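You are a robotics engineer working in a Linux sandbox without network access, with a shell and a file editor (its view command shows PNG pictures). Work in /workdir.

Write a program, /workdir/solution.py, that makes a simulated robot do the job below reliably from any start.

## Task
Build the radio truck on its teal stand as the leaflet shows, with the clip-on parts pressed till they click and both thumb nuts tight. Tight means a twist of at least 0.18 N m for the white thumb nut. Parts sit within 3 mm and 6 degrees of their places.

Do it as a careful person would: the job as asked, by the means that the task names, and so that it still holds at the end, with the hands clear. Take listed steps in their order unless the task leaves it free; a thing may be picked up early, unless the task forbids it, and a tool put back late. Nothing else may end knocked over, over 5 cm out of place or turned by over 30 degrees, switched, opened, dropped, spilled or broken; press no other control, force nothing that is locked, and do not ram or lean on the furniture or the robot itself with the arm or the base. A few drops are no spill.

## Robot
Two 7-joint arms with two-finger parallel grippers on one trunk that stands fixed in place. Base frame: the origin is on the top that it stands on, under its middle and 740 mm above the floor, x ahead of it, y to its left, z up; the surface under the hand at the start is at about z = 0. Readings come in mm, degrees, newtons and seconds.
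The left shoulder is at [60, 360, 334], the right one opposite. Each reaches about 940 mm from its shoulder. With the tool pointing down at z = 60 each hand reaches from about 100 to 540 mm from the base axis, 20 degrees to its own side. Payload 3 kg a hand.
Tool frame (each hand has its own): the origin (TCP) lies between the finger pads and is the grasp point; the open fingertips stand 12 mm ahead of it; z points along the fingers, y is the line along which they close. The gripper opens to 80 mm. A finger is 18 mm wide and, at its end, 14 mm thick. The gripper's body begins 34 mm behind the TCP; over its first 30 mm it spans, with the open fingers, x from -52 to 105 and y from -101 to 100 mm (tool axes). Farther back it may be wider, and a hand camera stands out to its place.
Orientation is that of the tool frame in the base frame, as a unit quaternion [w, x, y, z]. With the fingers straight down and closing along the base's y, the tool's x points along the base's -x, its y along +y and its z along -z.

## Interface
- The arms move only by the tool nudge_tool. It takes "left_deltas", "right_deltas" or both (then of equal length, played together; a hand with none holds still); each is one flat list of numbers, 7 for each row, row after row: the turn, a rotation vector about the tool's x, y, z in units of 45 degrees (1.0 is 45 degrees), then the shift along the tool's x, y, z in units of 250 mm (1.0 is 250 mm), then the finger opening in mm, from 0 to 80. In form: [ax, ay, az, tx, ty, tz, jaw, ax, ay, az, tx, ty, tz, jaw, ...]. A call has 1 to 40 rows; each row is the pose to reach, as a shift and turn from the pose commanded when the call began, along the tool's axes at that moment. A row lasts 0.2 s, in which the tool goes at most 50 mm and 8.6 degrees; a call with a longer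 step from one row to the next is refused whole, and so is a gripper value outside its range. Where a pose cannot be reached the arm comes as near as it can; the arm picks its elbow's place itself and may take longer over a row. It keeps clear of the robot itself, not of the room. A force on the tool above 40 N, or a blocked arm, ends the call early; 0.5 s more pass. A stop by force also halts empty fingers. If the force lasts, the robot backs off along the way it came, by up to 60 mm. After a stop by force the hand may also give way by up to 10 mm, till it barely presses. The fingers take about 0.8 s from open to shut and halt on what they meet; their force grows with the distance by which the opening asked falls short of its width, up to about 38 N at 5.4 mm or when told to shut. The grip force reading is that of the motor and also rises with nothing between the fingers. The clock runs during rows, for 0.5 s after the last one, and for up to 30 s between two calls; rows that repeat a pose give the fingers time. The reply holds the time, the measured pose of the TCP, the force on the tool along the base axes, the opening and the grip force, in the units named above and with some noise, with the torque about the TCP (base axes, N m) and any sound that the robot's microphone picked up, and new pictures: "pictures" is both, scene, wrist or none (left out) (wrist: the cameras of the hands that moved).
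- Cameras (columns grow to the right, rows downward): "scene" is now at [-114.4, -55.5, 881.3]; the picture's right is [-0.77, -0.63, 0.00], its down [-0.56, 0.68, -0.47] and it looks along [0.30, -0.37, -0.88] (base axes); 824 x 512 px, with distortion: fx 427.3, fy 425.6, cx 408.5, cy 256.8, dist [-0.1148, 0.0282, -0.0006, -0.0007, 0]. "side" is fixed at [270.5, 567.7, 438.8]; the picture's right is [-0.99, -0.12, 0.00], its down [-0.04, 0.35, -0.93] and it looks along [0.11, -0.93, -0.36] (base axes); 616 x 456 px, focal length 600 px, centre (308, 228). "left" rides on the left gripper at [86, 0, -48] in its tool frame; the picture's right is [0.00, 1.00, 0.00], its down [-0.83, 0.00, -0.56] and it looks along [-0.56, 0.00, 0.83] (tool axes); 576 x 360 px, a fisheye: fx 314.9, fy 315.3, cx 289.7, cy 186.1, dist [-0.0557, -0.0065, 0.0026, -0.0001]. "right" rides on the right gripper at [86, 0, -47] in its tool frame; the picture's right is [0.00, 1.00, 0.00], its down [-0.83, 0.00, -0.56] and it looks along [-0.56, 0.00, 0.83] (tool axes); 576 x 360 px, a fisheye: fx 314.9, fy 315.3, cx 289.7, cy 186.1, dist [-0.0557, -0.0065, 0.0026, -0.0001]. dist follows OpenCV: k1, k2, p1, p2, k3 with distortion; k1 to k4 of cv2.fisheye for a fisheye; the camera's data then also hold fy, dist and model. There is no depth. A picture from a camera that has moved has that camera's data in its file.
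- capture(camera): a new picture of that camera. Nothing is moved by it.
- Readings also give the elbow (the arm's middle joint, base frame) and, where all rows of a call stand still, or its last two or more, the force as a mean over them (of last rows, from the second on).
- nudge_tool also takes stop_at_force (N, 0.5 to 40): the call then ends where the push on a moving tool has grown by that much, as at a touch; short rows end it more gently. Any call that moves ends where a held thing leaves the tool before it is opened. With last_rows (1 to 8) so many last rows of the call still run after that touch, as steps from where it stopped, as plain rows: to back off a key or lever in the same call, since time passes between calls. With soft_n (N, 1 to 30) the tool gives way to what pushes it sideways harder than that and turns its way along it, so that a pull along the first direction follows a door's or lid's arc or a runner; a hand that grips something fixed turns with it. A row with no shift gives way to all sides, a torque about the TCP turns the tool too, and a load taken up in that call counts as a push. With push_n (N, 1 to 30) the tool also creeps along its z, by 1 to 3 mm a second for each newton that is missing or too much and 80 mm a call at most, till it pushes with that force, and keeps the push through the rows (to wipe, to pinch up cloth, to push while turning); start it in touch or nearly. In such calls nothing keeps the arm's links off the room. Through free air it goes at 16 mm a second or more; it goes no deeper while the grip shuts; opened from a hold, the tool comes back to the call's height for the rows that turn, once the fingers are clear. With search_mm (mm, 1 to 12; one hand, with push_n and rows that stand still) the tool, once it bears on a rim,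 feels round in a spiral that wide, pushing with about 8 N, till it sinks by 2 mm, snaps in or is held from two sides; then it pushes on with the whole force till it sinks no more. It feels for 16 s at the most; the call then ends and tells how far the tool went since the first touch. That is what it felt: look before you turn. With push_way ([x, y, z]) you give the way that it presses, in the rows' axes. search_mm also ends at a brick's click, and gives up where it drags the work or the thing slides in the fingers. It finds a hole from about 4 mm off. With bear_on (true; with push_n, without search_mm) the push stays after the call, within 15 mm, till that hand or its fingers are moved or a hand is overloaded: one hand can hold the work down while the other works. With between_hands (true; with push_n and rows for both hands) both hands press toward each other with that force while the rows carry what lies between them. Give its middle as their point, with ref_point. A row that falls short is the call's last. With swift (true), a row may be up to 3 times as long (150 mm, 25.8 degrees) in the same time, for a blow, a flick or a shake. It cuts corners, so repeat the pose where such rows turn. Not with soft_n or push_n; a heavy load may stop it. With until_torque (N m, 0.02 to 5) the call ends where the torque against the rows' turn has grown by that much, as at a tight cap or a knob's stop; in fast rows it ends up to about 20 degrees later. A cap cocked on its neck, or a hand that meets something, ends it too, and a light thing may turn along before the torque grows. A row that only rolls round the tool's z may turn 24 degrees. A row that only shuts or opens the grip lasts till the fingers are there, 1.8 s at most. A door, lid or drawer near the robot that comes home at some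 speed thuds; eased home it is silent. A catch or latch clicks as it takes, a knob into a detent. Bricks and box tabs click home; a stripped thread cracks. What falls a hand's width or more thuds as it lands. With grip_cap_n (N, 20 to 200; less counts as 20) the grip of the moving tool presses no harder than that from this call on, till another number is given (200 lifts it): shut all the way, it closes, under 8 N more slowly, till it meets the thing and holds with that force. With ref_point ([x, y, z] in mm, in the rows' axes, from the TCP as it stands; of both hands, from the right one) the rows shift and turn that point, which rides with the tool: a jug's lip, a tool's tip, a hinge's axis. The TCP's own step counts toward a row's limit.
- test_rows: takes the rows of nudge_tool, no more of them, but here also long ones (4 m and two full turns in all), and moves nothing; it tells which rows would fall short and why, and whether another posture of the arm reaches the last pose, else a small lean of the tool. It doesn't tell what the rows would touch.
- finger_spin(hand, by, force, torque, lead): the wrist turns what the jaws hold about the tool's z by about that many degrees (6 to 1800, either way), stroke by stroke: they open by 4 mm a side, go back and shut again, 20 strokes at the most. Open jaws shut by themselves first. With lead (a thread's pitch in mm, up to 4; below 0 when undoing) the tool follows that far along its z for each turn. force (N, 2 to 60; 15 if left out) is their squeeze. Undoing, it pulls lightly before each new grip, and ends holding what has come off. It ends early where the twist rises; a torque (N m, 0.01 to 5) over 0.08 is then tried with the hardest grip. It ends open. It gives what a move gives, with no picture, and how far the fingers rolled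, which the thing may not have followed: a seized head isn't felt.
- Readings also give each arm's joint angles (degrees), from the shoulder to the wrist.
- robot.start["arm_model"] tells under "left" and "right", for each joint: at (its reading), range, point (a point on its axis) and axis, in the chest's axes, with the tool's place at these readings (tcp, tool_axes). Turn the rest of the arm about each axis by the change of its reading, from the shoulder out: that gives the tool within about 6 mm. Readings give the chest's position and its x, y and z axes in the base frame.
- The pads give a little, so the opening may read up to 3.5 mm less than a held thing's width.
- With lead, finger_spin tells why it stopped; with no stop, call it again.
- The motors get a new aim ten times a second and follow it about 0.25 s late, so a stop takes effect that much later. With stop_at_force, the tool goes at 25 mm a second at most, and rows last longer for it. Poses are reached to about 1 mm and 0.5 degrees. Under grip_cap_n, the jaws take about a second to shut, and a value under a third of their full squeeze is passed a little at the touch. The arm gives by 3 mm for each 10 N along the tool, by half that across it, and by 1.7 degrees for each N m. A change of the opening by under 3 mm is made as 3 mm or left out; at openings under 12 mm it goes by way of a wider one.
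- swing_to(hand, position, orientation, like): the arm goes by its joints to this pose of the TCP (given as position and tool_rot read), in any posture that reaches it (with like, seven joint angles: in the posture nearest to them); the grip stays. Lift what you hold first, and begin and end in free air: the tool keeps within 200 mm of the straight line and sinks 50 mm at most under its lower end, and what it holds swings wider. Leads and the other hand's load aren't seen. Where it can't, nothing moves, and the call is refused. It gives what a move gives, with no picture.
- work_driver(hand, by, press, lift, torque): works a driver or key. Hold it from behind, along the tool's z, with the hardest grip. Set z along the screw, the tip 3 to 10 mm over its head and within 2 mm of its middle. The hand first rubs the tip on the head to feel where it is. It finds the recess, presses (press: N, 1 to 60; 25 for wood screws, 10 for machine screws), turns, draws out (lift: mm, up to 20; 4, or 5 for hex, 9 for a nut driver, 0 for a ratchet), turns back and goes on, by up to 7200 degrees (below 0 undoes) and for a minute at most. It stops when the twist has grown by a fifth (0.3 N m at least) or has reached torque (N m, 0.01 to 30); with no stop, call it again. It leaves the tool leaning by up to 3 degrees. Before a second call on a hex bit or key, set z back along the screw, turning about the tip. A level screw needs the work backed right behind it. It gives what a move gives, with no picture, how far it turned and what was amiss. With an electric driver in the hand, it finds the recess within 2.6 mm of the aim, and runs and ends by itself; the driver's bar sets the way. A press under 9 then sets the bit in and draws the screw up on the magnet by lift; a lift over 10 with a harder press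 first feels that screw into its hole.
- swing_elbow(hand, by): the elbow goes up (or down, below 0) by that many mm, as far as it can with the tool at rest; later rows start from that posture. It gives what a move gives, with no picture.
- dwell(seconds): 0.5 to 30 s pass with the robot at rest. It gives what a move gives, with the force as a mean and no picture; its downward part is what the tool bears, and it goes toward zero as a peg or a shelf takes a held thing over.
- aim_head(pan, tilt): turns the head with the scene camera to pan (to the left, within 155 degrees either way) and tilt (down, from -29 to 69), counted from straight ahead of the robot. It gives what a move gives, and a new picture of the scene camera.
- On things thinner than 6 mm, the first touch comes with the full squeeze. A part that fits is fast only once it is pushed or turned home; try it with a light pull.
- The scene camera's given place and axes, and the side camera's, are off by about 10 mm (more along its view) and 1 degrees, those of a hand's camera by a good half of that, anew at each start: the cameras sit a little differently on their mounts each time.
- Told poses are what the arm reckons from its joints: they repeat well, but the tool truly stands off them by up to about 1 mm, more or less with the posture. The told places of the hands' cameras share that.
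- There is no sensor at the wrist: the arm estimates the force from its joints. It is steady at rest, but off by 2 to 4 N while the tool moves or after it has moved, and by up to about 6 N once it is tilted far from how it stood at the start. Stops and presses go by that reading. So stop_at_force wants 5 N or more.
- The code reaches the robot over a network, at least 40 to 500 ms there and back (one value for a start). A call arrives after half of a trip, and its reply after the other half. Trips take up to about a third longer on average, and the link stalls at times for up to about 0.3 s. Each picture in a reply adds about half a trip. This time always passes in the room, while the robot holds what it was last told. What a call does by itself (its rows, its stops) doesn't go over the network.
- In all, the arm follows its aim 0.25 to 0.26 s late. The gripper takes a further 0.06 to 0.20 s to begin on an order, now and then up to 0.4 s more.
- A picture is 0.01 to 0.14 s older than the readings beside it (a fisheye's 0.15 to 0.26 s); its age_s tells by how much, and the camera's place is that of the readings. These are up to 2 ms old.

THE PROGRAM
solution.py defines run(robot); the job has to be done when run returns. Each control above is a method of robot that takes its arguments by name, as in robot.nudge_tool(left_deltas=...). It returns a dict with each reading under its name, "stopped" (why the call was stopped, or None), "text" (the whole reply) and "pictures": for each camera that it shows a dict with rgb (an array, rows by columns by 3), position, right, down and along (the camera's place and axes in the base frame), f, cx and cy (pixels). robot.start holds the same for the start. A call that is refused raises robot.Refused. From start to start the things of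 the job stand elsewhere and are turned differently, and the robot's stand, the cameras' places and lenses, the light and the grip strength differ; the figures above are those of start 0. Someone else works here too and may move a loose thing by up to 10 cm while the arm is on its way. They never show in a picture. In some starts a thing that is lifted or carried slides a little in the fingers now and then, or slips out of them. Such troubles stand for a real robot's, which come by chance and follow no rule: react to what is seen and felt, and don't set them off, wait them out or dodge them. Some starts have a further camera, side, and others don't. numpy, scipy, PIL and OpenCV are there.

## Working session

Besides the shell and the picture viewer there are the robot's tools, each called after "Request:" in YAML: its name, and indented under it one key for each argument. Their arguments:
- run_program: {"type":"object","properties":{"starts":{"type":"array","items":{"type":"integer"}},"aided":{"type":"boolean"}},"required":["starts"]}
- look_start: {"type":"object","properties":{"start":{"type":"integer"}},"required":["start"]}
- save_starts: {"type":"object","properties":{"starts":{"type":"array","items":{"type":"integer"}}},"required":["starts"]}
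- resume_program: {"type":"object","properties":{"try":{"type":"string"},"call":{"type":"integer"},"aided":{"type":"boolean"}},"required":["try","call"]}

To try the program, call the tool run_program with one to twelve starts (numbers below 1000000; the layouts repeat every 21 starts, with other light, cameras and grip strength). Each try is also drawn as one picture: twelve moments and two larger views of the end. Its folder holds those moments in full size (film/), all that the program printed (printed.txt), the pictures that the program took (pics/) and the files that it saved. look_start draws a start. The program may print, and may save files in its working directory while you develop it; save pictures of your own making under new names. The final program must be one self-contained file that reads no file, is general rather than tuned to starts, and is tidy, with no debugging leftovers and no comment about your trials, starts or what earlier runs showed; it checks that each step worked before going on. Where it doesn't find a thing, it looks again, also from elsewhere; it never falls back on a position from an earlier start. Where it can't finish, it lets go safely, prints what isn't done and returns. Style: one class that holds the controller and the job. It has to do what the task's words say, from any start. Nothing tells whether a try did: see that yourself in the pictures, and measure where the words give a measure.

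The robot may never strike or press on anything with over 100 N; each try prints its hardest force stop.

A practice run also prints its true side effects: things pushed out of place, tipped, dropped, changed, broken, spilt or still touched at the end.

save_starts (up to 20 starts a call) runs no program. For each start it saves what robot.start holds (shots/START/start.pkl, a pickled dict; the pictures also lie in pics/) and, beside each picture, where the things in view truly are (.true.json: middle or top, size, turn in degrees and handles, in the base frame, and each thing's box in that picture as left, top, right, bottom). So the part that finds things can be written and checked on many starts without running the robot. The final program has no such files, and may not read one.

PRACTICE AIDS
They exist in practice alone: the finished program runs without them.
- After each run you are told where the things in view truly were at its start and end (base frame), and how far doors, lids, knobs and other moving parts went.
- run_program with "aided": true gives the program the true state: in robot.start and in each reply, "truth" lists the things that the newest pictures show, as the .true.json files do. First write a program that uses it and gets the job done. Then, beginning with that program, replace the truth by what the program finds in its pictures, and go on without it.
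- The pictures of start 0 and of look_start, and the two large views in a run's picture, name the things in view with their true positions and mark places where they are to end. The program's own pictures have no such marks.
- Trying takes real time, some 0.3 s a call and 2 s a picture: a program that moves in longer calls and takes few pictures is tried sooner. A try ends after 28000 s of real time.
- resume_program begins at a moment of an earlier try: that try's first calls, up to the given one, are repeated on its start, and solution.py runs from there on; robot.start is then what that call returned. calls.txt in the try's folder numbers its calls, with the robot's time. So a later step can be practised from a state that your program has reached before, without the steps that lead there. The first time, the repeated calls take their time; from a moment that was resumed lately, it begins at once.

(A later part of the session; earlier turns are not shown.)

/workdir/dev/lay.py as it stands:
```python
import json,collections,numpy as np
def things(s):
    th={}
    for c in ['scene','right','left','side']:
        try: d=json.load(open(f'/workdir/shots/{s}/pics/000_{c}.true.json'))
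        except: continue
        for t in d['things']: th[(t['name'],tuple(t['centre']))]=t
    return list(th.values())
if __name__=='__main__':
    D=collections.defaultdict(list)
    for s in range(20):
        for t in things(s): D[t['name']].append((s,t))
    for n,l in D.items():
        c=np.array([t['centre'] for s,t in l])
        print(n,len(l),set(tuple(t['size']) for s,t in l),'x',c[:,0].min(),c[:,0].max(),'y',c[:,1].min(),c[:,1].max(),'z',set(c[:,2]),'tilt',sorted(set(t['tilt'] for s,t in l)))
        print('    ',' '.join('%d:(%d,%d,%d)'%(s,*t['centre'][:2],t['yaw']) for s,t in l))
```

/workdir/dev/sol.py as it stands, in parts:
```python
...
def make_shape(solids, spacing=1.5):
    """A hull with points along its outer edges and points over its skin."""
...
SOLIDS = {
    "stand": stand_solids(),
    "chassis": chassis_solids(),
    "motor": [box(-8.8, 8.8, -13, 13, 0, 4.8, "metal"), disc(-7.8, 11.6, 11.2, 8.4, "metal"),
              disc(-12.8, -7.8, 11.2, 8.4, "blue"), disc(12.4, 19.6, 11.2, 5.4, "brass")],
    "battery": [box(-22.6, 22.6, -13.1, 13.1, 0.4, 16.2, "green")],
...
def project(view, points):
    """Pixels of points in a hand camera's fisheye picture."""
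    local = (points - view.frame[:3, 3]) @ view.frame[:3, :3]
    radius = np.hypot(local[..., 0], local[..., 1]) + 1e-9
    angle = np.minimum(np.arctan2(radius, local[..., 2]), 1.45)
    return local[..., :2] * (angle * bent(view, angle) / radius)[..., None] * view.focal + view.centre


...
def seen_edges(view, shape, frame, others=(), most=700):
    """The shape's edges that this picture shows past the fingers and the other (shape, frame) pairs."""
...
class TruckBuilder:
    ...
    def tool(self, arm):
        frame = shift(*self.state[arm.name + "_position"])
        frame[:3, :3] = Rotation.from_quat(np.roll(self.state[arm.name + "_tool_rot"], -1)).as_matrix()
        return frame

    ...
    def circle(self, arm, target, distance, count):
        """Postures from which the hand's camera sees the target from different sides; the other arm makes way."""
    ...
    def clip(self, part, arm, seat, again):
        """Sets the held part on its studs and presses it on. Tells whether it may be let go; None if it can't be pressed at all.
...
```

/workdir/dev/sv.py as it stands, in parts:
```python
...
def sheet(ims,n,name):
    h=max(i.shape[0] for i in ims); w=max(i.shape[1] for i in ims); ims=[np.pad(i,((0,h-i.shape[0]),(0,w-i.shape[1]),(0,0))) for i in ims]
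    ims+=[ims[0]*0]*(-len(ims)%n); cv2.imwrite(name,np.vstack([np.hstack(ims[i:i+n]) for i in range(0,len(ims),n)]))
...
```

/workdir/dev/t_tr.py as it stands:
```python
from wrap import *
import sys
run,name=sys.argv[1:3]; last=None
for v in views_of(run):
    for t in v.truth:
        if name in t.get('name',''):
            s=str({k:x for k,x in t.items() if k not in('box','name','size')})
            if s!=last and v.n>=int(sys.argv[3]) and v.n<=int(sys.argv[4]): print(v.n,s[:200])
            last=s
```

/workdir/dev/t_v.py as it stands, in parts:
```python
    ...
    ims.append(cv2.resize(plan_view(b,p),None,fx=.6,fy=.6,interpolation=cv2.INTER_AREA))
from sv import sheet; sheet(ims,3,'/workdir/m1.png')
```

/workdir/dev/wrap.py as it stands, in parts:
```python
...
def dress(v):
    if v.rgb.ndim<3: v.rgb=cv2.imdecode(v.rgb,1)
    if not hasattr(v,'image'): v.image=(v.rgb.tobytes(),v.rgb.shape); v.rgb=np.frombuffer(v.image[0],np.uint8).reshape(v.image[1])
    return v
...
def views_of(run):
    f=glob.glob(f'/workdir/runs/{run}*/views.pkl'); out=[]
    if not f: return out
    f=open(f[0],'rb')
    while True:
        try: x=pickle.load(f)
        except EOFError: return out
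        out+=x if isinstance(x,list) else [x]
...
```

Request:
run_program:
  starts: [109,111,112,114,116,117]
  aided: true

```text
start 109: the program ran to its end; ended at 2792 s after 1200 calls; force stops 0; side effects: none; picture: runs/073_start109/film.png
truly, at the start (base frame, mm): truck chassis middle [166.0, -658.0, 33.0], turned 180.0 degrees; truck battery middle [265.0, -238.0, 9.0], turned -78.0 degrees; plain axle middle [114.0, -195.0, 27.0], turned -36.0 degrees; geared axle middle [153.0, -10.0, 27.0], turned -86.0 degrees; truck body middle [353.0, -592.0, 18.0], turned -88.0 degrees; spare wheel middle [356.0, -143.0, 9.0], turned -108.0 degrees; truck motor middle [310.0, -421.0, 10.0], turned 145.0 degrees; radio receiver middle [460.0, -269.0, 8.0], turned -38.0 degrees; truck bumper middle [435.0, -674.0, 7.0], turned 105.0 degrees; bull bar middle [455.0, -364.0, 13.0], turned 163.0 degrees; white thumb nut middle [267.0, -120.0, 7.0], turned 158.0 degrees; white thumb nut middle [178.0, -296.0, 7.0], turned -82.0 degrees; truck seat middle [392.0, -400.0, 17.0], turned -166.0 degrees; roll bar middle [269.0, -337.0, 9.0], turned 155.0 degrees; truck aerial middle [395.0, -40.0, 46.0], turned -95.0 degrees; exhaust stack middle [256.0, 3.0, 7.0], turned -177.0 degrees
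truly, at the end (base frame, mm): truck chassis middle [273.0, -295.0, 37.0], turned -90.0 degrees; truck battery middle [275.0, -285.0, 21.0], turned -90.0 degrees; plain axle middle [114.0, -195.0, 27.0], turned -36.0 degrees; geared axle middle [296.0, -238.0, 41.0], turned -86.0 degrees; truck body middle [353.0, -592.0, 18.0], turned -88.0 degrees; spare wheel middle [490.0, -8.0, 9.0], turned -64.0 degrees; truck motor middle [278.0, -237.0, 23.0], turned -90.0 degrees; radio receiver middle [276.0, -332.0, 21.0], turned 90.0 degrees; truck bumper middle [435.0, -674.0, 7.0], turned 105.0 degrees; bull bar middle [456.0, -366.0, 13.0], turned 164.0 degrees; white thumb nut middle [267.0, -120.0, 7.0], turned 158.0 degrees; white thumb nut middle [340.0, -98.0, 7.0], turned 158.0 degrees; truck seat middle [460.0, -128.0, 17.0], turned 0.0 degrees; roll bar middle [190.0, -97.0, 6.0], turned 30.0 degrees; truck aerial middle [395.0, -40.0, 46.0], turned -95.0 degrees; exhaust stack middle [256.0, 3.0, 7.0], turned -177.0 degrees
The chassis slipped out of the fingers.
Not fitted: geared axle, plain axle, bumper, bull bar, body, spare wheel, nut, nut, roll bar, seat, exhaust, aerial, cab, beacon, beacon
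calls 1199 1607 s cpu 259 MB 617

start 111: the program ran to its end; ended at 2386 s after 993 calls; force stops 0; side effects: none; picture: runs/073_start111/film.png
truly, at the start (base frame, mm): truck chassis middle [202.0, -655.0, 33.0], turned 96.0 degrees; truck battery middle [153.0, 54.0, 9.0], turned -68.0 degrees; plain axle middle [433.0, 15.0, 27.0], turned 47.0 degrees; geared axle middle [15.0, -164.0, 27.0], turned 133.0 degrees; truck body middle [290.0, -527.0, 18.0], turned -92.0 degrees; spare wheel middle [282.0, -55.0, 9.0], turned -122.0 degrees; truck motor middle [369.0, -346.0, 10.0], turned 140.0 degrees; radio receiver middle [427.0, -252.0, 8.0], turned 105.0 degrees; truck bumper middle [160.0, -99.0, 7.0], turned 176.0 degrees; bull bar middle [395.0, -464.0, 13.0], turned 23.0 degrees; white thumb nut middle [99.0, -521.0, 7.0], turned 7.0 degrees; white thumb nut middle [178.0, -265.0, 7.0], turned -5.0 degrees; truck seat middle [402.0, -596.0, 17.0], turned -20.0 degrees; roll bar middle [397.0, -176.0, 6.0], turned -167.0 degrees; truck aerial middle [423.0, -117.0, 46.0], turned -94.0 degrees; exhaust stack middle [224.0, 51.0, 7.0], turned -130.0 degrees
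truly, at the end (base frame, mm): truck chassis middle [275.0, -250.0, 67.0], turned -91.0 degrees; truck battery middle [275.0, -239.0, 51.0], turned -91.0 degrees; plain axle middle [274.0, -321.0, 53.0], turned -90.0 degrees; geared axle middle [276.0, -177.0, 53.0], turned -90.0 degrees; truck body middle [275.0, -249.0, 74.0], turned -91.0 degrees; spare wheel middle [276.0, -159.0, 79.0], turned -63.0 degrees; truck motor middle [278.0, -192.0, 52.0], turned -90.0 degrees; radio receiver middle [275.0, -287.0, 50.0], turned -91.0 degrees; truck bumper middle [276.0, -135.0, 49.0], turned -91.0 degrees; bull bar middle [274.0, -364.0, 62.0], turned -90.0 degrees; white thumb nut middle [274.0, -340.0, 95.0], turned 91.0 degrees; white thumb nut middle [276.0, -160.0, 95.0], turned 131.0 degrees; truck seat middle [275.0, -239.0, 91.0], turned -91.0 degrees; roll bar middle [276.0, -202.0, 100.0], turned 90.0 degrees; truck aerial middle [291.0, -303.0, 134.0], turned 55.0 degrees; exhaust stack middle [259.0, -303.0, 109.0], turned -19.0 degrees
The truck is built.
calls 986 1803 s cpu 319 MB 557

start 112: the program ran to its end; ended at 2135 s after 867 calls; force stops 0; side effects: none; picture: runs/073_start112/film.png
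truly, at the start (base frame, mm): truck chassis middle [221.0, -369.0, 33.0], turned 86.0 degrees; truck battery middle [457.0, -67.0, 9.0], turned 116.0 degrees; plain axle middle [297.0, 61.0, 27.0], turned -55.0 degrees; geared axle middle [132.0, -91.0, 27.0], turned 37.0 degrees; truck body middle [321.0, -264.0, 18.0], turned -79.0 degrees; spare wheel middle [230.0, 279.0, 9.0], turned -154.0 degrees; truck motor middle [422.0, 240.0, 10.0], turned -116.0 degrees; radio receiver middle [305.0, 182.0, 8.0], turned -38.0 degrees; truck bumper middle [580.0, -253.0, 7.0], turned -103.0 degrees; bull bar middle [261.0, -65.0, 13.0], turned -78.0 degrees; white thumb nut middle [197.0, 8.0, 7.0], turned 72.0 degrees; white thumb nut middle [78.0, 113.0, 7.0], turned -84.0 degrees; truck seat middle [406.0, -209.0, 17.0], turned -110.0 degrees; roll bar middle [439.0, 70.0, 6.0], turned -146.0 degrees; truck aerial middle [505.0, 93.0, 46.0], turned -93.0 degrees; exhaust stack middle [377.0, 190.0, 7.0], turned -35.0 degrees
truly, at the end (base frame, mm): truck chassis middle [325.0, 0.0, 67.0], turned -91.0 degrees; truck battery middle [325.0, 10.0, 51.0], turned 89.0 degrees; plain axle middle [323.0, -71.0, 53.0], turned -91.0 degrees; geared axle middle [326.0, 73.0, 53.0], turned -90.0 degrees; truck body middle [325.0, 1.0, 74.0], turned -91.0 degrees; spare wheel middle [327.0, 91.0, 79.0], turned -93.0 degrees; truck motor middle [329.0, 58.0, 52.0], turned -91.0 degrees; radio receiver middle [325.0, -37.0, 50.0], turned 90.0 degrees; truck bumper middle [327.0, 115.0, 49.0], turned -91.0 degrees; bull bar middle [324.0, -114.0, 62.0], turned -91.0 degrees; white thumb nut middle [324.0, -90.0, 95.0], turned 81.0 degrees; white thumb nut middle [326.0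, 90.0, 95.0], turned -56.0 degrees; truck seat middle [406.0, -209.0, 17.0], turned -110.0 degrees; roll bar middle [325.0, 78.0, 94.0], turned 84.0 degrees; truck aerial middle [505.0, 93.0, 46.0], turned -93.0 degrees; exhaust stack middle [397.0, 309.0, 7.0], turned -150.0 degrees
Not fitted: roll bar, seat, exhaust, aerial, cab, beacon, beacon
calls 867 1737 s cpu 402 MB 602

start 114: the program ran to its end; ended at 2204 s after 953 calls; force stops 0; side effects: none; picture: runs/073_start114/film.png
truly, at the start (base frame, mm): truck chassis middle [205.0, -317.0, 33.0], turned -81.0 degrees; truck battery middle [422.0, 42.0, 9.0], turned 133.0 degrees; plain axle middle [120.0, 11.0, 27.0], turned -172.0 degrees; geared axle middle [316.0, 190.0, 27.0], turned 17.0 degrees; truck body middle [332.0, -323.0, 18.0], turned -91.0 degrees; spare wheel middle [221.0, 82.0, 9.0], turned -166.0 degrees; truck motor middle [594.0, 245.0, 10.0], turned 128.0 degrees; radio receiver middle [274.0, -85.0, 8.0], turned 102.0 degrees; truck bumper middle [467.0, -75.0, 7.0], turned -156.0 degrees; bull bar middle [154.0, -87.0, 13.0], turned -103.0 degrees; white thumb nut middle [23.0, -123.0, 7.0], turned 175.0 degrees; white thumb nut middle [487.0, -196.0, 7.0], turned -96.0 degrees; truck seat middle [429.0, -167.0, 17.0], turned -172.0 degrees; roll bar middle [421.0, 314.0, 6.0], turned -158.0 degrees; truck aerial middle [477.0, 157.0, 46.0], turned -107.0 degrees; exhaust stack middle [126.0, -139.0, 7.0], turned -6.0 degrees
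truly, at the end (base frame, mm): truck chassis middle [325.0, 0.0, 67.0], turned -90.0 degrees; truck battery middle [325.0, 10.0, 51.0], turned -89.0 degrees; plain axle middle [325.0, -72.0, 53.0], turned -89.0 degrees; geared axle middle [325.0, 72.0, 53.0], turned 90.0 degrees; truck body middle [324.0, 2.0, 74.0], turned -90.0 degrees; spare wheel middle [324.0, 90.0, 79.0], turned 89.0 degrees; truck motor middle [327.0, 58.0, 52.0], turned -90.0 degrees; radio receiver middle [325.0, -37.0, 50.0], turned 90.0 degrees; truck bumper middle [324.0, 115.0, 49.0], turned -90.0 degrees; bull bar middle [326.0, -114.0, 62.0], turned -90.0 degrees; white thumb nut middle [324.0, 90.0, 95.0], turned -34.0 degrees; white thumb nut middle [325.0, -90.0, 95.0], turned -5.0 degrees; truck seat middle [324.0, 12.0, 91.0], turned -89.0 degrees; roll bar middle [324.0, 49.0, 100.0], turned 89.0 degrees; truck aerial middle [341.0, -52.0, 134.0], turned 166.0 degrees; exhaust stack middle [309.0, -52.0, 109.0], turned -59.0 degrees
The truck is built.
calls 953 1667 s cpu 231 MB 567

start 116: the program ran to its end; ended at 2148 s after 877 calls; force stops 0; side effects: none; picture: runs/073_start116/film.png
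truly, at the start (base frame, mm): truck chassis middle [224.0, -277.0, 33.0], turned -93.0 degrees; truck battery middle [404.0, 222.0, 9.0], turned 9.0 degrees; plain axle middle [250.0, 128.0, 27.0], turned -9.0 degrees; geared axle middle [241.0, 248.0, 27.0], turned -73.0 degrees; truck body middle [316.0, -307.0, 18.0], turned -86.0 degrees; spare wheel middle [485.0, 300.0, 9.0], turned 122.0 degrees; truck motor middle [365.0, 122.0, 10.0], turned -172.0 degrees; radio receiver middle [399.0, 56.0, 8.0], turned -30.0 degrees; truck bumper middle [453.0, -15.0, 7.0], turned 108.0 degrees; bull bar middle [582.0, -306.0, 13.0], turned -31.0 degrees; white thumb nut middle [121.0, -62.0, 7.0], turned 167.0 degrees; white thumb nut middle [132.0, -3.0, 7.0], turned -129.0 degrees; truck seat middle [353.0, -477.0, 17.0], turned 121.0 degrees; roll bar middle [221.0, -20.0, 6.0], turned 172.0 degrees; truck aerial middle [493.0, 156.0, 46.0], turned -96.0 degrees; exhaust stack middle [324.0, 272.0, 7.0], turned -89.0 degrees
truly, at the end (base frame, mm): truck chassis middle [325.0, 0.0, 67.0], turned -90.0 degrees; truck battery middle [326.0, 10.0, 51.0], turned -90.0 degrees; plain axle middle [325.0, -72.0, 53.0], turned -90.0 degrees; geared axle middle [325.0, 72.0, 53.0], turned -91.0 degrees; truck body middle [326.0, 0.0, 74.0], turned -90.0 degrees; spare wheel middle [326.0, 89.0, 79.0], turned -43.0 degrees; truck motor middle [328.0, 57.0, 52.0], turned -89.0 degrees; radio receiver middle [325.0, -37.0, 50.0], turned 90.0 degrees; truck bumper middle [325.0, 114.0, 49.0], turned -89.0 degrees; bull bar middle [325.0, -115.0, 62.0], turned -89.0 degrees; white thumb nut middle [325.0, 90.0, 95.0], turned 107.0 degrees; white thumb nut middle [325.0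, -90.0, 95.0], turned -28.0 degrees; truck seat middle [326.0, 10.0, 91.0], turned -90.0 degrees; roll bar middle [326.0, 47.0, 100.0], turned 91.0 degrees; truck aerial middle [342.0, -54.0, 134.0], turned 145.0 degrees; exhaust stack middle [310.0, -54.0, 109.0], turned -59.0 degrees
The truck is built.
calls 877 1585 s cpu 221 MB 551

start 117: the program ran to its end; ended at 3076 s after 1207 calls; force stops 0; side effects: none; picture: runs/073_start117/film.png
truly, at the start (base frame, mm): truck chassis middle [240.0, -313.0, 33.0], turned 82.0 degrees; truck battery middle [497.0, 334.0, 9.0], turned 21.0 degrees; plain axle middle [152.0, 119.0, 27.0], turned -77.0 degrees; geared axle middle [375.0, 235.0, 27.0], turned 4.0 degrees; truck body middle [335.0, -289.0, 18.0], turned -90.0 degrees; spare wheel middle [413.0, 118.0, 9.0], turned 69.0 degrees; truck motor middle [422.0, 17.0, 10.0], turned 97.0 degrees; radio receiver middle [489.0, -186.0, 8.0], turned -170.0 degrees; truck bumper middle [276.0, 153.0, 7.0], turned 166.0 degrees; bull bar middle [82.0, -176.0, 13.0], turned -137.0 degrees; white thumb nut middle [134.0, 18.0, 7.0], turned -29.0 degrees; white thumb nut middle [174.0, -104.0, 7.0], turned 88.0 degrees; truck seat middle [226.0, -125.0, 17.0], turned 104.0 degrees; roll bar middle [437.0, -57.0, 6.0], turned 62.0 degrees; truck aerial middle [470.0, 227.0, 46.0], turned -68.0 degrees; exhaust stack middle [239.0, -28.0, 7.0], turned -141.0 degrees
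truly, at the end (base frame, mm): truck chassis middle [320.0, 4.0, 71.0], turned -102.0 degrees; truck battery middle [323.0, 12.0, 54.0], turned -102.0 degrees; plain axle middle [305.0, -67.0, 65.0], turned -103.0 degrees; geared axle middle [336.0, 73.0, 50.0], turned -103.0 degrees; truck body middle [321.0, 6.0, 78.0], turned -102.0 degrees; spare wheel middle [339.0, 93.0, 74.0], turned 13.0 degrees; truck motor middle [335.0, 58.0, 50.0], turned -103.0 degrees; radio receiver middle [312.0, -34.0, 58.0], turned -103.0 degrees; truck bumper middle [344.0, 113.0, 41.0], turned -102.0 degrees; bull bar middle [296.0, -108.0, 78.0], turned -103.0 degrees; white thumb nut middle [339.0, 95.0, 90.0], turned 153.0 degrees; white thumb nut middle [174.0, -104.0, 7.0], turned 88.0 degrees; truck seat middle [173.0, -174.0, 17.0], turned 101.0 degrees; roll bar middle [220.0, 261.0, 6.0], turned -61.0 degrees; truck aerial middle [470.0, 227.0, 46.0], turned -68.0 degrees; exhaust stack middle [176.0, -25.0, 7.0], turned -90.0 degrees
The chassis slipped out of the fingers.
Not fitted: nut, nut, roll bar, seat, exhaust, aerial, cab, beacon, beacon
calls 1207 2072 s cpu 382 MB 619
```

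```bash
cd /workdir; grep -n " == \|SLIP\|put back" runs/073_start109/log.txt | cut -d: -f2 | cut -c1-90 | head -24; echo; grep " == \|SLIP\|put back" runs/073_start117/log.txt | cut -c1-90 | sed -n '9,24p'; echo;  grep " == \|SLIP\|put back" runs/073_start112/log.txt | cut -c1-90 | tail -5
```

```text
283 == chassis right 1.88 [1 0 16 0 8 0] 8.00 4.00 [8 7]
313   SLIP  []
362 == chassis left 1.40 [-51 0 17 0 8 0] 6.00 4.00 [8 7]
393 == motor left 1.51 [8 3 20 0 0 0] 8.00 2.00 [0 0]
428 == battery left 0.64 [0 0 20 0 0 0] 8.00 4.00 [0 0]
452 == receiver left 0.68 [0 0 17 0 0 180] 8.00 4.00 [0 0]
477 == geared axle left 0.34 [0 48 4 0 0 -90] 8.00 4.00 [0 14]

461 == plain axle right 0.00 [0 43 4 0 0 90] 8.00 4.00 [0 0]
488 == bumper left 1.94 [-7 0 16 -25 0 178] 8.00 4.00 [15 15]
545 == bull bar right 2.61 [16 0 11 0 56 0] 8.00 4.00 [33 56]
625 put back
750 == bull bar right 1.02 [8 0 15 0 16 0] 8.00 4.00 [15 15]
785 == body left 0.13 [10 0 17 0 0 0] 8.00 4.00 [0 0]
822 == spare wheel right 0.31 [0 0 17 0 0 0] 8.00 4.00 [0 0]
862 == nut right 1.50 [-4 0 15 0 0 0] 8.00 4.00 [0 0]
913 == nut left 0.78 [4 0 15 0 0 0] 8.00 4.00 [34 0]

560 == body left 0.57 [11 0 17 13 0 180] 8.00 4.00 [8 8]
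597 == spare wheel right 0.62 [1 0 17 13 0 180] 8.00 4.00 [7 8]
634 == nut right 1.35 [0 0 15 0 0 180] 8.00 4.00 [0 0]
677 == nut left 0.72 [0 0 15 0 0 0] 8.00 4.00 [0 0]
737 == roll bar right 3.80 [-10 0 33 0 -48 0] 8.00 4.00 [48 48]
```

```bash
cd /workdir; awk '$1>=452 && $1<=600' runs/073_start109/log.txt | cut -c1-150 | head -64; cd dev; ../py t_tr.py 073_start109 chassis 362 600 | cut -c1-150 | head -14
```

```text
452 carrier [1.3 -1.1 0.0 -0.0 0.0 0.0] 0.35 292
452 inspect battery 0.39 0.77 [-0.6 -0.2 0.3 0.1 -0.0 0.7]
452 -- receiver 1 723s
452 == receiver left 0.68 [0 0 17 0 0 180] 8.00 4.00 [0 0]
454 place receiver 1.18 [-0.1 0.0 0.1 0.0 0.1 -0.1] 6
456 place receiver 1.07 [-0.0 0.0 0.0 0.0 0.1 -0.0] 7
458 shut 31.20 31.60 37.40 [0.0 0.5 -0.4 -0.1 0.1 0.0]
464 carrier [1.6 -0.8 -0.3 0.0 0.0 -0.1] 0.31 230
466 carrier [1.7 -0.8 -0.4 0.0 0.1 0.0] 0.32 388
468 carrier [1.7 -0.9 -0.5 0.1 0.1 0.0] 0.34 513
470 pecks [2.22] at [-0.0 -0.1 0.2]
471 pushed [0.1 0.0 -1.7] 3.70
472 pushed [0.2 -0.1 -1.9] 13.50
473    heard: snap
473 pushed [0.2 0.2 -2.9] 18.80
475 clear 0 0 [-3.6 inf -3.3 inf -3.3 inf -3.0 inf -3.0 inf]
477 -- geared axle 1 764s
477 == geared axle left 0.34 [0 48 4 0 0 -90] 8.00 4.00 [0 14]
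480 place geared axle 0.83 [0.0 0.0 -0.3 -0.0 -0.0 0.1] 6
482 place geared axle 0.68 [-0.0 -0.0 -0.1 -0.1 -0.0 0.0] 7
484 shut 36.60 55.20 34.70 [-0.2 0.3 -0.3 0.0 0.2 -0.0]
490 carrier [1.7 -0.0 -0.3 0.0 0.1 0.1] 0.40 242
492 carrier [1.8 -0.1 -0.4 -0.0 0.1 0.1] 0.28 346
494 carrier [1.8 -0.1 -0.4 0.0 0.1 0.1] 0.25 402
496 sink [-0.7 -0.2 -0.0] [-3.0 2.5 1.3]
497 tipped [1 2 2 1 1 2 5 6]
498 sink [0.2 0.4 1.0] [-2.5 2.4 2.8]
503 clear 0 0 [-3.6 inf -3.1 inf -3.3 inf -2.8 inf -2.9 inf]
506 carrier [2.6 0.1 -0.1 -0.0 0.0 -0.0] 0.00 224
506 inspect geared axle 0.38 0.14 [-0.3 -0.0 0.4 -0.0 0.0 0.3]
514 carrier [2.0 -0.3 0.0 0.0 0.0 -0.1] 0.01 1064
514 inspect geared axle 0.27 0.17 [-0.2 0.2 -0.2 0.1 0.0 0.2]
523 carrier [1.8 -0.3 -0.1 0.0 -0.0 0.1] 0.00 1132
523 inspect geared axle 0.66 0.14 [0.1 -0.0 -0.4 -0.5 0.0 -0.1]
551 review exhaust 0.41
551 seek geared axle 14 [geared axle]
382 {'centre': [325.0, -300.0, 157.0], 'yaw': -90.0, 'tilt': 0, 'foot_top_z': [124.0, 190.0]}
384 {'centre': [325.0, -301.0, 98.0], 'yaw': -90.0, 'tilt': 0, 'foot_top_z': [65.0, 131.0]}
386 {'centre': [325.0, -300.0, 81.0], 'yaw': -90.0, 'tilt': 0, 'foot_top_z': [48.0, 114.0]}
393 {'centre': [325.0, -300.0, 67.0], 'yaw': -90.0, 'tilt': 0, 'foot_top_z': [34.0, 99.0]}
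492 {'centre': [317.0, -282.0, 82.0], 'yaw': -76.0, 'tilt': 25, 'foot_top_z': [2.0, 162.0]}
494 {'centre': [309.0, -286.0, 81.0], 'yaw': -76.0, 'tilt': 27, 'foot_top_z': [0.0, 162.0]}
497 {'centre': [304.0, -289.0, 80.0], 'yaw': -78.0, 'tilt': 29, 'foot_top_z': [0.0, 159.0]}
506 {'centre': [273.0, -295.0, 37.0], 'yaw': -90.0, 'tilt': 11, 'foot_top_z': [0.0, 74.0]}
```

```bash
cd /workdir/dev; ../py t_tr.py 073_start109 "geared" 0 520 | cut -c1-150 | head -14; cat > show4.py <<'E'
"show4.py RUN n,n,.. : whole wrist pictures with overlays -> m1.png"
import sys,cv2,numpy as np,os
from wrap import *
from sv import sheet
run=sys.argv[1]; vs=views_of(run); SH={}; ims=[]
for n in map(int,sys.argv[2].split(',')):
    v=dress(min(vs,key=lambda v:abs(v.n-n))); im=np.clip(255*(v.rgb[...,::-1]/np.percentile(v.rgb,99))**0.7,0,255).astype(np.uint8).copy()
    th=[(SH.get(k) or SH.setdefault(k,make_shape(SOLIDS[k])),T,st,k) for k,T,st in v.things]
    for s,T,st,k in th if len(sys.argv)<4 else []:
        if norm(T[:3,3]-v.tool[:3,3])>330: continue
        for p in project(v,seen_edges(v,s,T,[(a,b) for a,b,_,_ in th if b is not T and norm(b[:3,3]-T[:3,3])<150],200)[0]): cv2.circle(im,(int(p[0]),int(p[1])),0,(0,255,0) if st=='held' else (255,0,255),-1)
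    cv2.putText(im,str(v.n),(3,14),0,0.5,(0,255,255),1); ims.append(im)
sheet(ims,min(int(os.environ.get('C',3)),len(ims)),'/workdir/m1.png')
E
../py show4.py 073_start109 482,485,490,492,494,497 | cut -c1-200 | head
```

```text
6 {'centre': [153.0, -10.0, 27.0], 'yaw': -86.0, 'tilt': 0, 'foot_top_z': [0.0, 55.0]}
485 {'centre': [152.0, -10.0, 27.0], 'yaw': -86.0, 'tilt': 0, 'foot_top_z': [0.0, 55.0]}
490 {'centre': [331.0, -221.0, 120.0], 'yaw': -89.0, 'tilt': 35, 'foot_top_z': [63.0, 178.0]}
492 {'centre': [325.0, -224.0, 78.0], 'yaw': -92.0, 'tilt': 21, 'foot_top_z': [31.0, 125.0]}
494 {'centre': [324.0, -225.0, 70.0], 'yaw': -93.0, 'tilt': 10, 'foot_top_z': [35.0, 105.0]}
497 {'centre': [323.0, -227.0, 64.0], 'yaw': -93.0, 'tilt': 8, 'foot_top_z': [29.0, 99.0]}
506 {'centre': [296.0, -238.0, 41.0], 'yaw': -86.0, 'tilt': 44, 'foot_top_z': [-11.0, 93.0]}
```

View /workdir/m1.png

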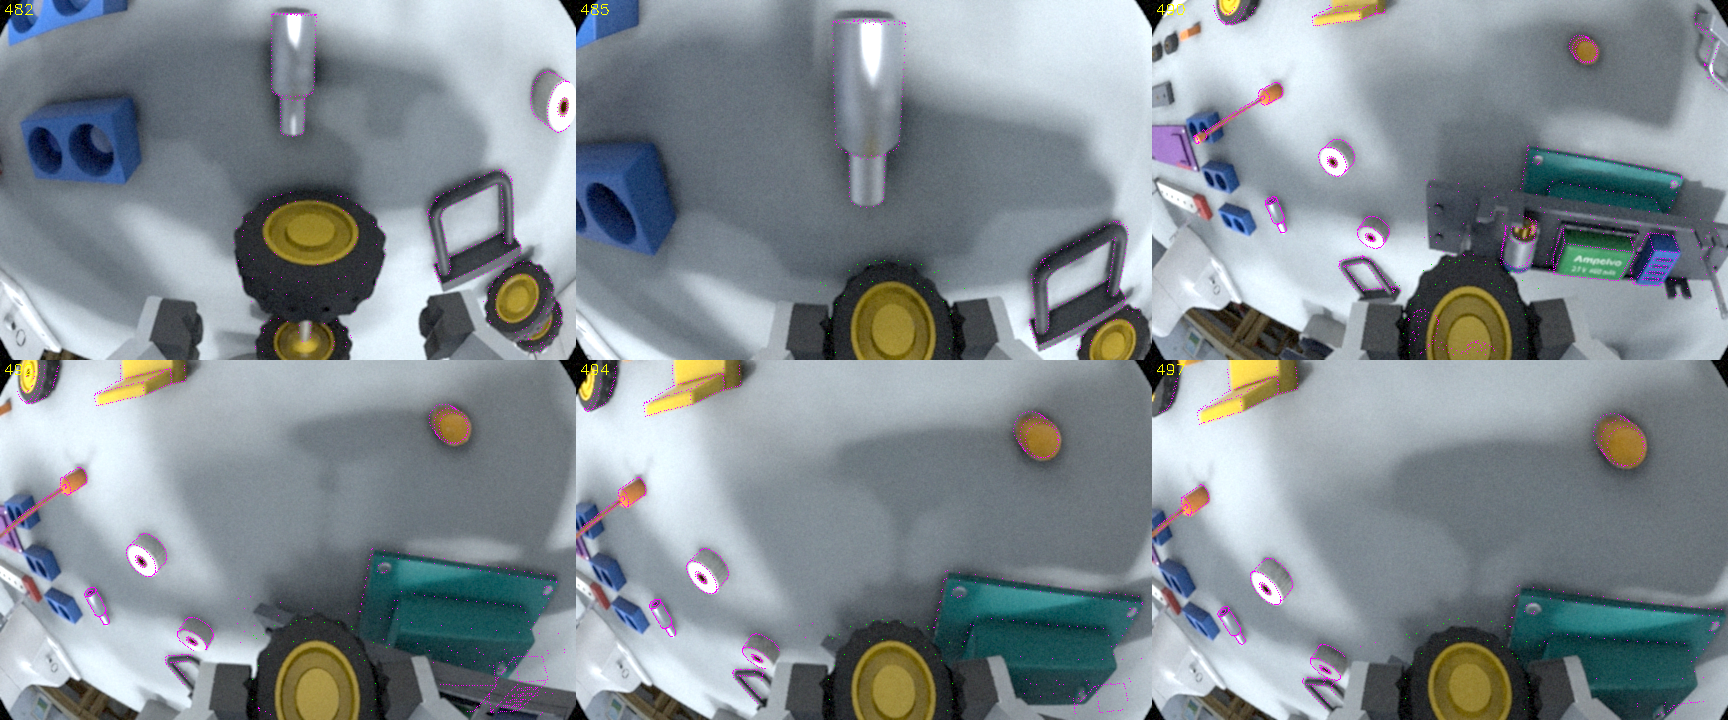

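```bash
cd /workdir; awk '$1>=860 && $1<=1000' runs/073_start117/log.txt | cut -c1-150 | grep -v " place " | head -44; cd dev; ../py t_tr.py 073_start117 chassis 800 1000 | cut -c1-150 | head -8;  ../py t_tr.py 073_start117 "thumb nut" 860 960 | grep -v "174.0, -104" | cut -c1-150 | uniq | head -12
```

```text
862 carrier [1.0 -0.1 -0.5 -0.1 0.0 -1.6] 0.41 311
862 inspect spare wheel 0.91 0.70 [-0.6 -0.9 -0.8 -0.2 -0.1 0.0]
862 -- nut 1 1418s
862 == nut right 1.50 [-4 0 15 0 0 0] 8.00 4.00 [0 0]
877 shut 24.40 25.80 38.90 [0.5 -0.1 0.1 -0.0 0.2 0.0]
882 carrier [1.0 -0.3 -0.2 0.0 0.0 -1.6] 0.43 71
884 carrier [1.1 -0.3 -0.4 0.1 -0.1 -1.3] 0.44 107
886 carrier [1.1 -0.4 -0.4 0.1 -0.1 -1.0] 0.43 152
888 sink [-0.5 0.7 2.3] [-1.7 1.5 3.9]
890 sink [-0.2 -0.3 0.0] [-1.3 1.2 0.5]
891 tipped [155 165 176 193 207 225 244 252]
892 spin 2.00 [-1.5 -0.4 22.3]
894 spin 4.00 [-2.1 -0.8 18.1]
896 spin 6.00 [-2.1 -1.4 16.1]
898   stopped finge the grip shut on nothing [0.5 0.2 -1.3]
898 spin 6.24 [-20.9 -12.5 16.4]
902 carrier [1.7 -0.3 0.0 0.0 0.0 -0.0] 0.06 53
902 inspect nut 9.76 1.03 [-6.2 7.8 -0.0 -0.3 -11.6 -12.2]
913 carrier [-1.0 -0.5 0.0 -0.0 -0.0 0.0] 0.11 110
913 inspect nut 10.86 0.53 [-8.9 6.7 0.7 -24.4 24.2 12.1]
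913 -- nut 2 1619s
913 == nut left 0.78 [4 0 15 0 0 0] 8.00 4.00 [34 0]
932 carrier [-0.5 -0.8 -0.0 0.0 0.0 -0.8] 0.09 209
932 inspect nut 8.12 0.44 [0.5 8.9 0.1 0.5 -12.4 -11.8]
952 seek nut 10 [nut]
856 {'centre': [325.0, 0.0, 67.0], 'yaw': -91.0, 'tilt': 0, 'foot_top_z': [34.0, 99.0]}
891 {'centre': [325.0, 0.0, 67.0], 'yaw': -91.0, 'tilt': 0, 'foot_top_z': [34.0, 100.0]}
902 {'centre': [320.0, 4.0, 71.0], 'yaw': -102.0, 'tilt': 6, 'foot_top_z': [26.0, 116.0]}
862 {'centre': [134.0, 18.0, 7.0], 'yaw': -29.0, 'tilt': 0, 'foot_top_z': [0.0, 14.0]}
865 {'centre': [134.0, 18.0, 7.0], 'yaw': -29.0, 'tilt': 0, 'foot_top_z': [0.0, 14.0]}
867 {'centre': [134.0, 18.0, 7.0], 'yaw': -29.0, 'tilt': 0, 'foot_top_z': [0.0, 14.0]}
869 {'centre': [134.0, 18.0, 7.0], 'yaw': -29.0, 'tilt': 0, 'foot_top_z': [0.0, 14.0]}
873 {'centre': [134.0, 18.0, 7.0], 'yaw': -29.0, 'tilt': 0, 'foot_top_z': [0.0, 14.0]}
875 {'centre': [134.0, 18.0, 7.0], 'yaw': -29.0, 'tilt': 0, 'foot_top_z': [0.0, 14.0]}
878 {'centre': [134.0, 17.0, 7.0], 'yaw': -29.0, 'tilt': 0, 'foot_top_z': [0.0, 14.0]}
882 {'centre': [326.0, 91.0, 157.0], 'yaw': -133.0, 'tilt': 0, 'foot_top_z': [150.0, 164.0]}
884 {'centre': [328.0, 89.0, 132.0], 'yaw': -135.0, 'tilt': 0, 'foot_top_z': [125.0, 139.0]}
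886 {'centre': [328.0, 89.0, 115.0], 'yaw': -135.0, 'tilt': 0, 'foot_top_z': [108.0, 122.0]}
891 {'centre': [327.0, 90.0, 103.0], 'yaw': -135.0, 'tilt': 0, 'foot_top_z': [96.0, 110.0]}
902 {'centre': [339.0, 95.0, 90.0], 'yaw': 153.0, 'tilt': 6, 'foot_top_z': [81.0, 99.0]}
```

```bash
cd /workdir; awk '$1>=737 && $1<=800' runs/073_start112/log.txt | cut -c1-190 | head -34; cd dev; ../py t_tr.py 073_start112 "roll bar" 700 1000 | cut -c1-150 | head -12
```

```text
737 == roll bar right 3.80 [-10 0 33 0 -48 0] 8.00 4.00 [48 48]
740 place roll bar 1.18 [-0.2 0.9 -1.1 -0.1 -0.0 -0.0] 1
742 place roll bar 1.24 [-0.4 -0.2 -0.7 -0.1 -0.3 -0.0] 2
744 shut 49.10 50.60 39.00 [-0.5 -0.1 0.1 -0.3 0.2 -0.0]
750 carrier [1.3 -0.0 -0.1 -0.0 -0.0 -0.1] 0.44 220
752 carrier [1.1 0.0 -0.0 -0.0 -0.1 0.2] 0.39 246
754 carrier [-1.0 -0.0 -0.1 0.0 -0.1 0.0] 0.34 288
756 pecks [2.06] at [-0.5 0.2 0.2]
757 pushed [0.1 -0.1 0.0] 11.90
758 pushed [0.2 0.0 -0.1] 19.80
759 pushed [0.3 0.5 -0.3] 27.30
761 clear 0 0 [-2.0 inf -1.6 inf -1.6 inf -1.3 inf -1.3 inf]
764 carrier [0.6 0.1 0.0 0.0 -0.1 0.2] 0.40 185
764 inspect roll bar 0.38 0.28 [-0.3 0.3 -0.3 0.1 -0.1 -0.1]
775 carrier [-1.1 0.6 -1.1 -0.0 0.2 0.2] 0.62 1338
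775 inspect roll bar 15.04 0.34 [6.2 2.2 2.7 19.3 -11.2 -0.9]
784 carrier [-1.1 0.6 -2.1 0.0 0.1 -0.1] 0.62 1314
784 inspect roll bar 9.04 0.32 [6.5 1.1 1.9 9.8 -10.4 -2.0]
728 {'centre': [323.0, 250.0, 7.0], 'yaw': -87.0, 'tilt': 97, 'foot_top_z': [-6.0, 19.0]}
732 {'centre': [280.0, 251.0, 127.0], 'yaw': 2.0, 'tilt': 96, 'foot_top_z': [114.0, 139.0]}
740 {'centre': [279.0, 251.0, 6.0], 'yaw': 0.0, 'tilt': 97, 'foot_top_z': [-6.0, 19.0]}
745 {'centre': [279.0, 252.0, 7.0], 'yaw': -7.0, 'tilt': 97, 'foot_top_z': [-6.0, 20.0]}
750 {'centre': [325.0, 49.0, 162.0], 'yaw': 90.0, 'tilt': 1, 'foot_top_z': [131.0, 192.0]}
752 {'centre': [325.0, 47.0, 131.0], 'yaw': 90.0, 'tilt': 1, 'foot_top_z': [101.0, 161.0]}
754 {'centre': [325.0, 47.0, 113.0], 'yaw': 91.0, 'tilt': 1, 'foot_top_z': [83.0, 143.0]}
764 {'centre': [325.0, 78.0, 94.0], 'yaw': 84.0, 'tilt': 60, 'foot_top_z': [70.0, 118.0]}
```

```bash
cd /workdir; for r in runs/07[1-3]_start*; do echo -n "${r#runs/} "; grep " spin " $r/log.txt | cut -d' ' -f3- | tr '\n' ' ' | sed 's/\.00 / /g' | cut -c1-230; echo; done; sed -n '888,902p' runs/073_start117/calls.txt | cut -c1-200; cd dev; ../py show4.py 073_start117 886,891,902 | cut -c1-200 | head -3
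```

```text
071_start43 2 [0.1 1.4 16.9] 4 [0.2 2.0 16.4] 6 [-0.0 1.7 15.5] 6.05 [0.9 -0.6 14.4] 2 [0.4 -2.3 20.1] 4 [0.1 -2.2 18.1] 6 [0.1 -2.4 16.0] 6.03 [-0.4 0.0 15.3] 

071_start61 2 [-1.1 0.7 20.1] 4 [-2.5 0.3 15.6] 6 [-1.1 0.4 15.3] 6.03 [-0.6 0.7 15.0] 2 [0.0 -0.4 19.0] 4 [-0.4 -1.0 17.2] 6 [-1.0 -0.4 15.1] 6.03 [0.1 -1.6 15.2] 

071_start76 2 [-0.5 -1.5 19.3] 4 [-0.4 -0.7 18.5] 5.87 [-1.4 0.7 16.6] 2 [-0.8 -0.1 20.3] 4 [-0.6 -0.1 19.3] 6 [-1.0 0.3 15.1] 6.08 [-0.7 -0.8 15.3] 

071_start79 2 [-1.2 -0.3 19.1] 4 [-0.7 0.1 15.8] 6 [-1.1 0.2 14.8] 6.01 [-0.2 1.4 15.4] 2 [-1.0 0.0 19.7] 4 [-1.8 -0.5 18.3] 6 [-1.3 0.8 15.7] 6.03 [-0.2 -0.4 15.6] 

071_start80 2 [0.8 -0.9 18.0] 4 [0.2 0.1 16.3] 6 [-0.4 -0.6 14.8] 6.01 [-0.6 0.5 13.9] 2 [-1.2 0.2 20.0] 4 [-1.1 0.8 17.2] 6 [-1.0 -1.1 15.5] 6.05 [0.0 -0.9 15.4] 

071_start94 2 [-1.2 -1.9 17.2] 4 [-0.5 -1.9 17.3] 6 [-1.6 -1.0 15.6] 6.01 [-4.5 2.2 15.8] 2 [-0.3 -0.5 19.2] 4 [-0.2 0.3 18.0] 6 [-0.5 0.2 14.3] 6.01 [-4.0 3.1 15.3] 

072_start105 2 [-2.1 0.1 18.4] 4 [-0.5 0.1 16.6] 6 [-1.5 -0.8 15.4] 6.01 [0.2 -0.2 13.9] 2 [0.5 -0.5 20.0] 4 [0.1 -1.9 17.8] 6 [1.6 1.6 15.5] 6.03 [1.5 -0.5 15.1] 

072_start107 2 [0.6 0.1 18.6] 4 [2.0 0.1 18.1] 5.89 [1.2 0.2 16.4] 2 [0.3 -2.1 21.2] 4 [0.1 -1.8 18.3] 6 [0.6 -2.1 16.6] 6.01 [-0.4 -1.4 15.6] 

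072_start108 2 [0.4 0.1 19.4] 4 [0.4 0.6 17.5] 6 [0.7 0.6 16.4] 6.01 [-0.2 -0.4 15.1] 2 [-0.9 -0.4 20.0] 4 [-0.1 -1.1 16.4] 6 [-0.2 -1.0 16.3] 6.01 [-0.0 -1.7 14.6] 

072_start110 2 [-1.2 0.8 18.8] 4 [-1.1 0.5 18.3] 6 [-1.4 1.2 17.5] 6.03 [-0.5 0.3 14.8] 2 [-0.5 1.1 18.5] 4 [-0.7 0.5 19.1] 6 [-0.2 1.0 17.1] 6.09 [0.1 -0.7 15.1] 

072_start113 2 [-0.1 -0.0 19.4] 4 [-0.3 0.7 17.9] 5.88 [-1.9 0.4 16.6] 2 [0.2 -0.7 21.3] 4 [0.8 -1.0 18.0] 6 [0.5 -1.1 16.4] 6.03 [0.2 -1.0 15.4] 

072_start119 2 [-0.2 0.6 21.1] 4 [0.1 2.0 16.8] 6 [-0.1 0.9 16.0] 6.01 [-0.3 0.7 15.9] 2 [0.2 -3.6 23.4] 4 [1.1 -2.1 20.6] 6 [1.6 -2.5 19.1] 6.03 [-0.5 -3.8 15.5] 

073_start109 
073_start111 2 [-0.4 -0.8 18.7] 4 [-0.1 -1.0 16.6] 5.88 [-0.3 0.5 16.4] 2 [0.0 -0.2 20.3] 4 [0.4 -0.1 16.6] 6 [1.0 -1.2 16.4] 6.01 [0.5 -0.9 15.3] 

073_start112 2 [-0.4 -0.7 19.0] 4 [0.2 1.7 18.5] 6 [-0.6 0.9 16.3] 6.01 [-0.0 1.3 15.5] 2 [-0.6 0.6 19.1] 4 [-0.8 0.8 17.9] 6 [0.2 1.1 15.7] 6.09 [0.6 -0.2 15.5] 

073_start114 2 [-0.4 0.2 18.7] 4 [-0.0 0.2 18.2] 6 [-0.7 -0.7 15.8] 6.01 [0.3 -0.8 14.8] 2 [-0.3 -0.4 20.7] 4 [-0.5 -1.5 18.5] 6 [-1.9 -1.4 17.3] 6.01 [0.5 -1.3 15.4] 

073_start116 2 [0.0 -0.7 17.6] 4 [0.0 -1.3 16.4] 6 [0.6 -2.1 16.3] 6.01 [-0.2 -0.0 15.3] 2 [-1.2 -2.6 20.4] 4 [-0.9 -2.5 18.4] 6 [-1.4 -3.6 15.5] 6.01 [-2.9 -2.3 15.2] 

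073_start117 2 [-1.5 -0.4 22.3] 4 [-2.1 -0.8 18.1] 6 [-2.1 -1.4 16.1] 6.24 [-20.9 -12.5 16.4] 

888 2105.6 s nudge_tool
889 2111.6 s nudge_tool
890 2113.3 s nudge_tool
891 2114.7 s nudge_tool
892 2168.3 s finger_spin
893 2169.8 s nudge_tool
894 2222.1 s finger_spin
895 2223.6 s nudge_tool
896 2275.9 s finger_spin
897 2277.4 s nudge_tool
898 2304.2 s finger_spin
899 2306.0 s nudge_tool
900 2307.5 s nudge_tool
901 2308.8 s nudge_tool
902 2310.1 s nudge_tool
```

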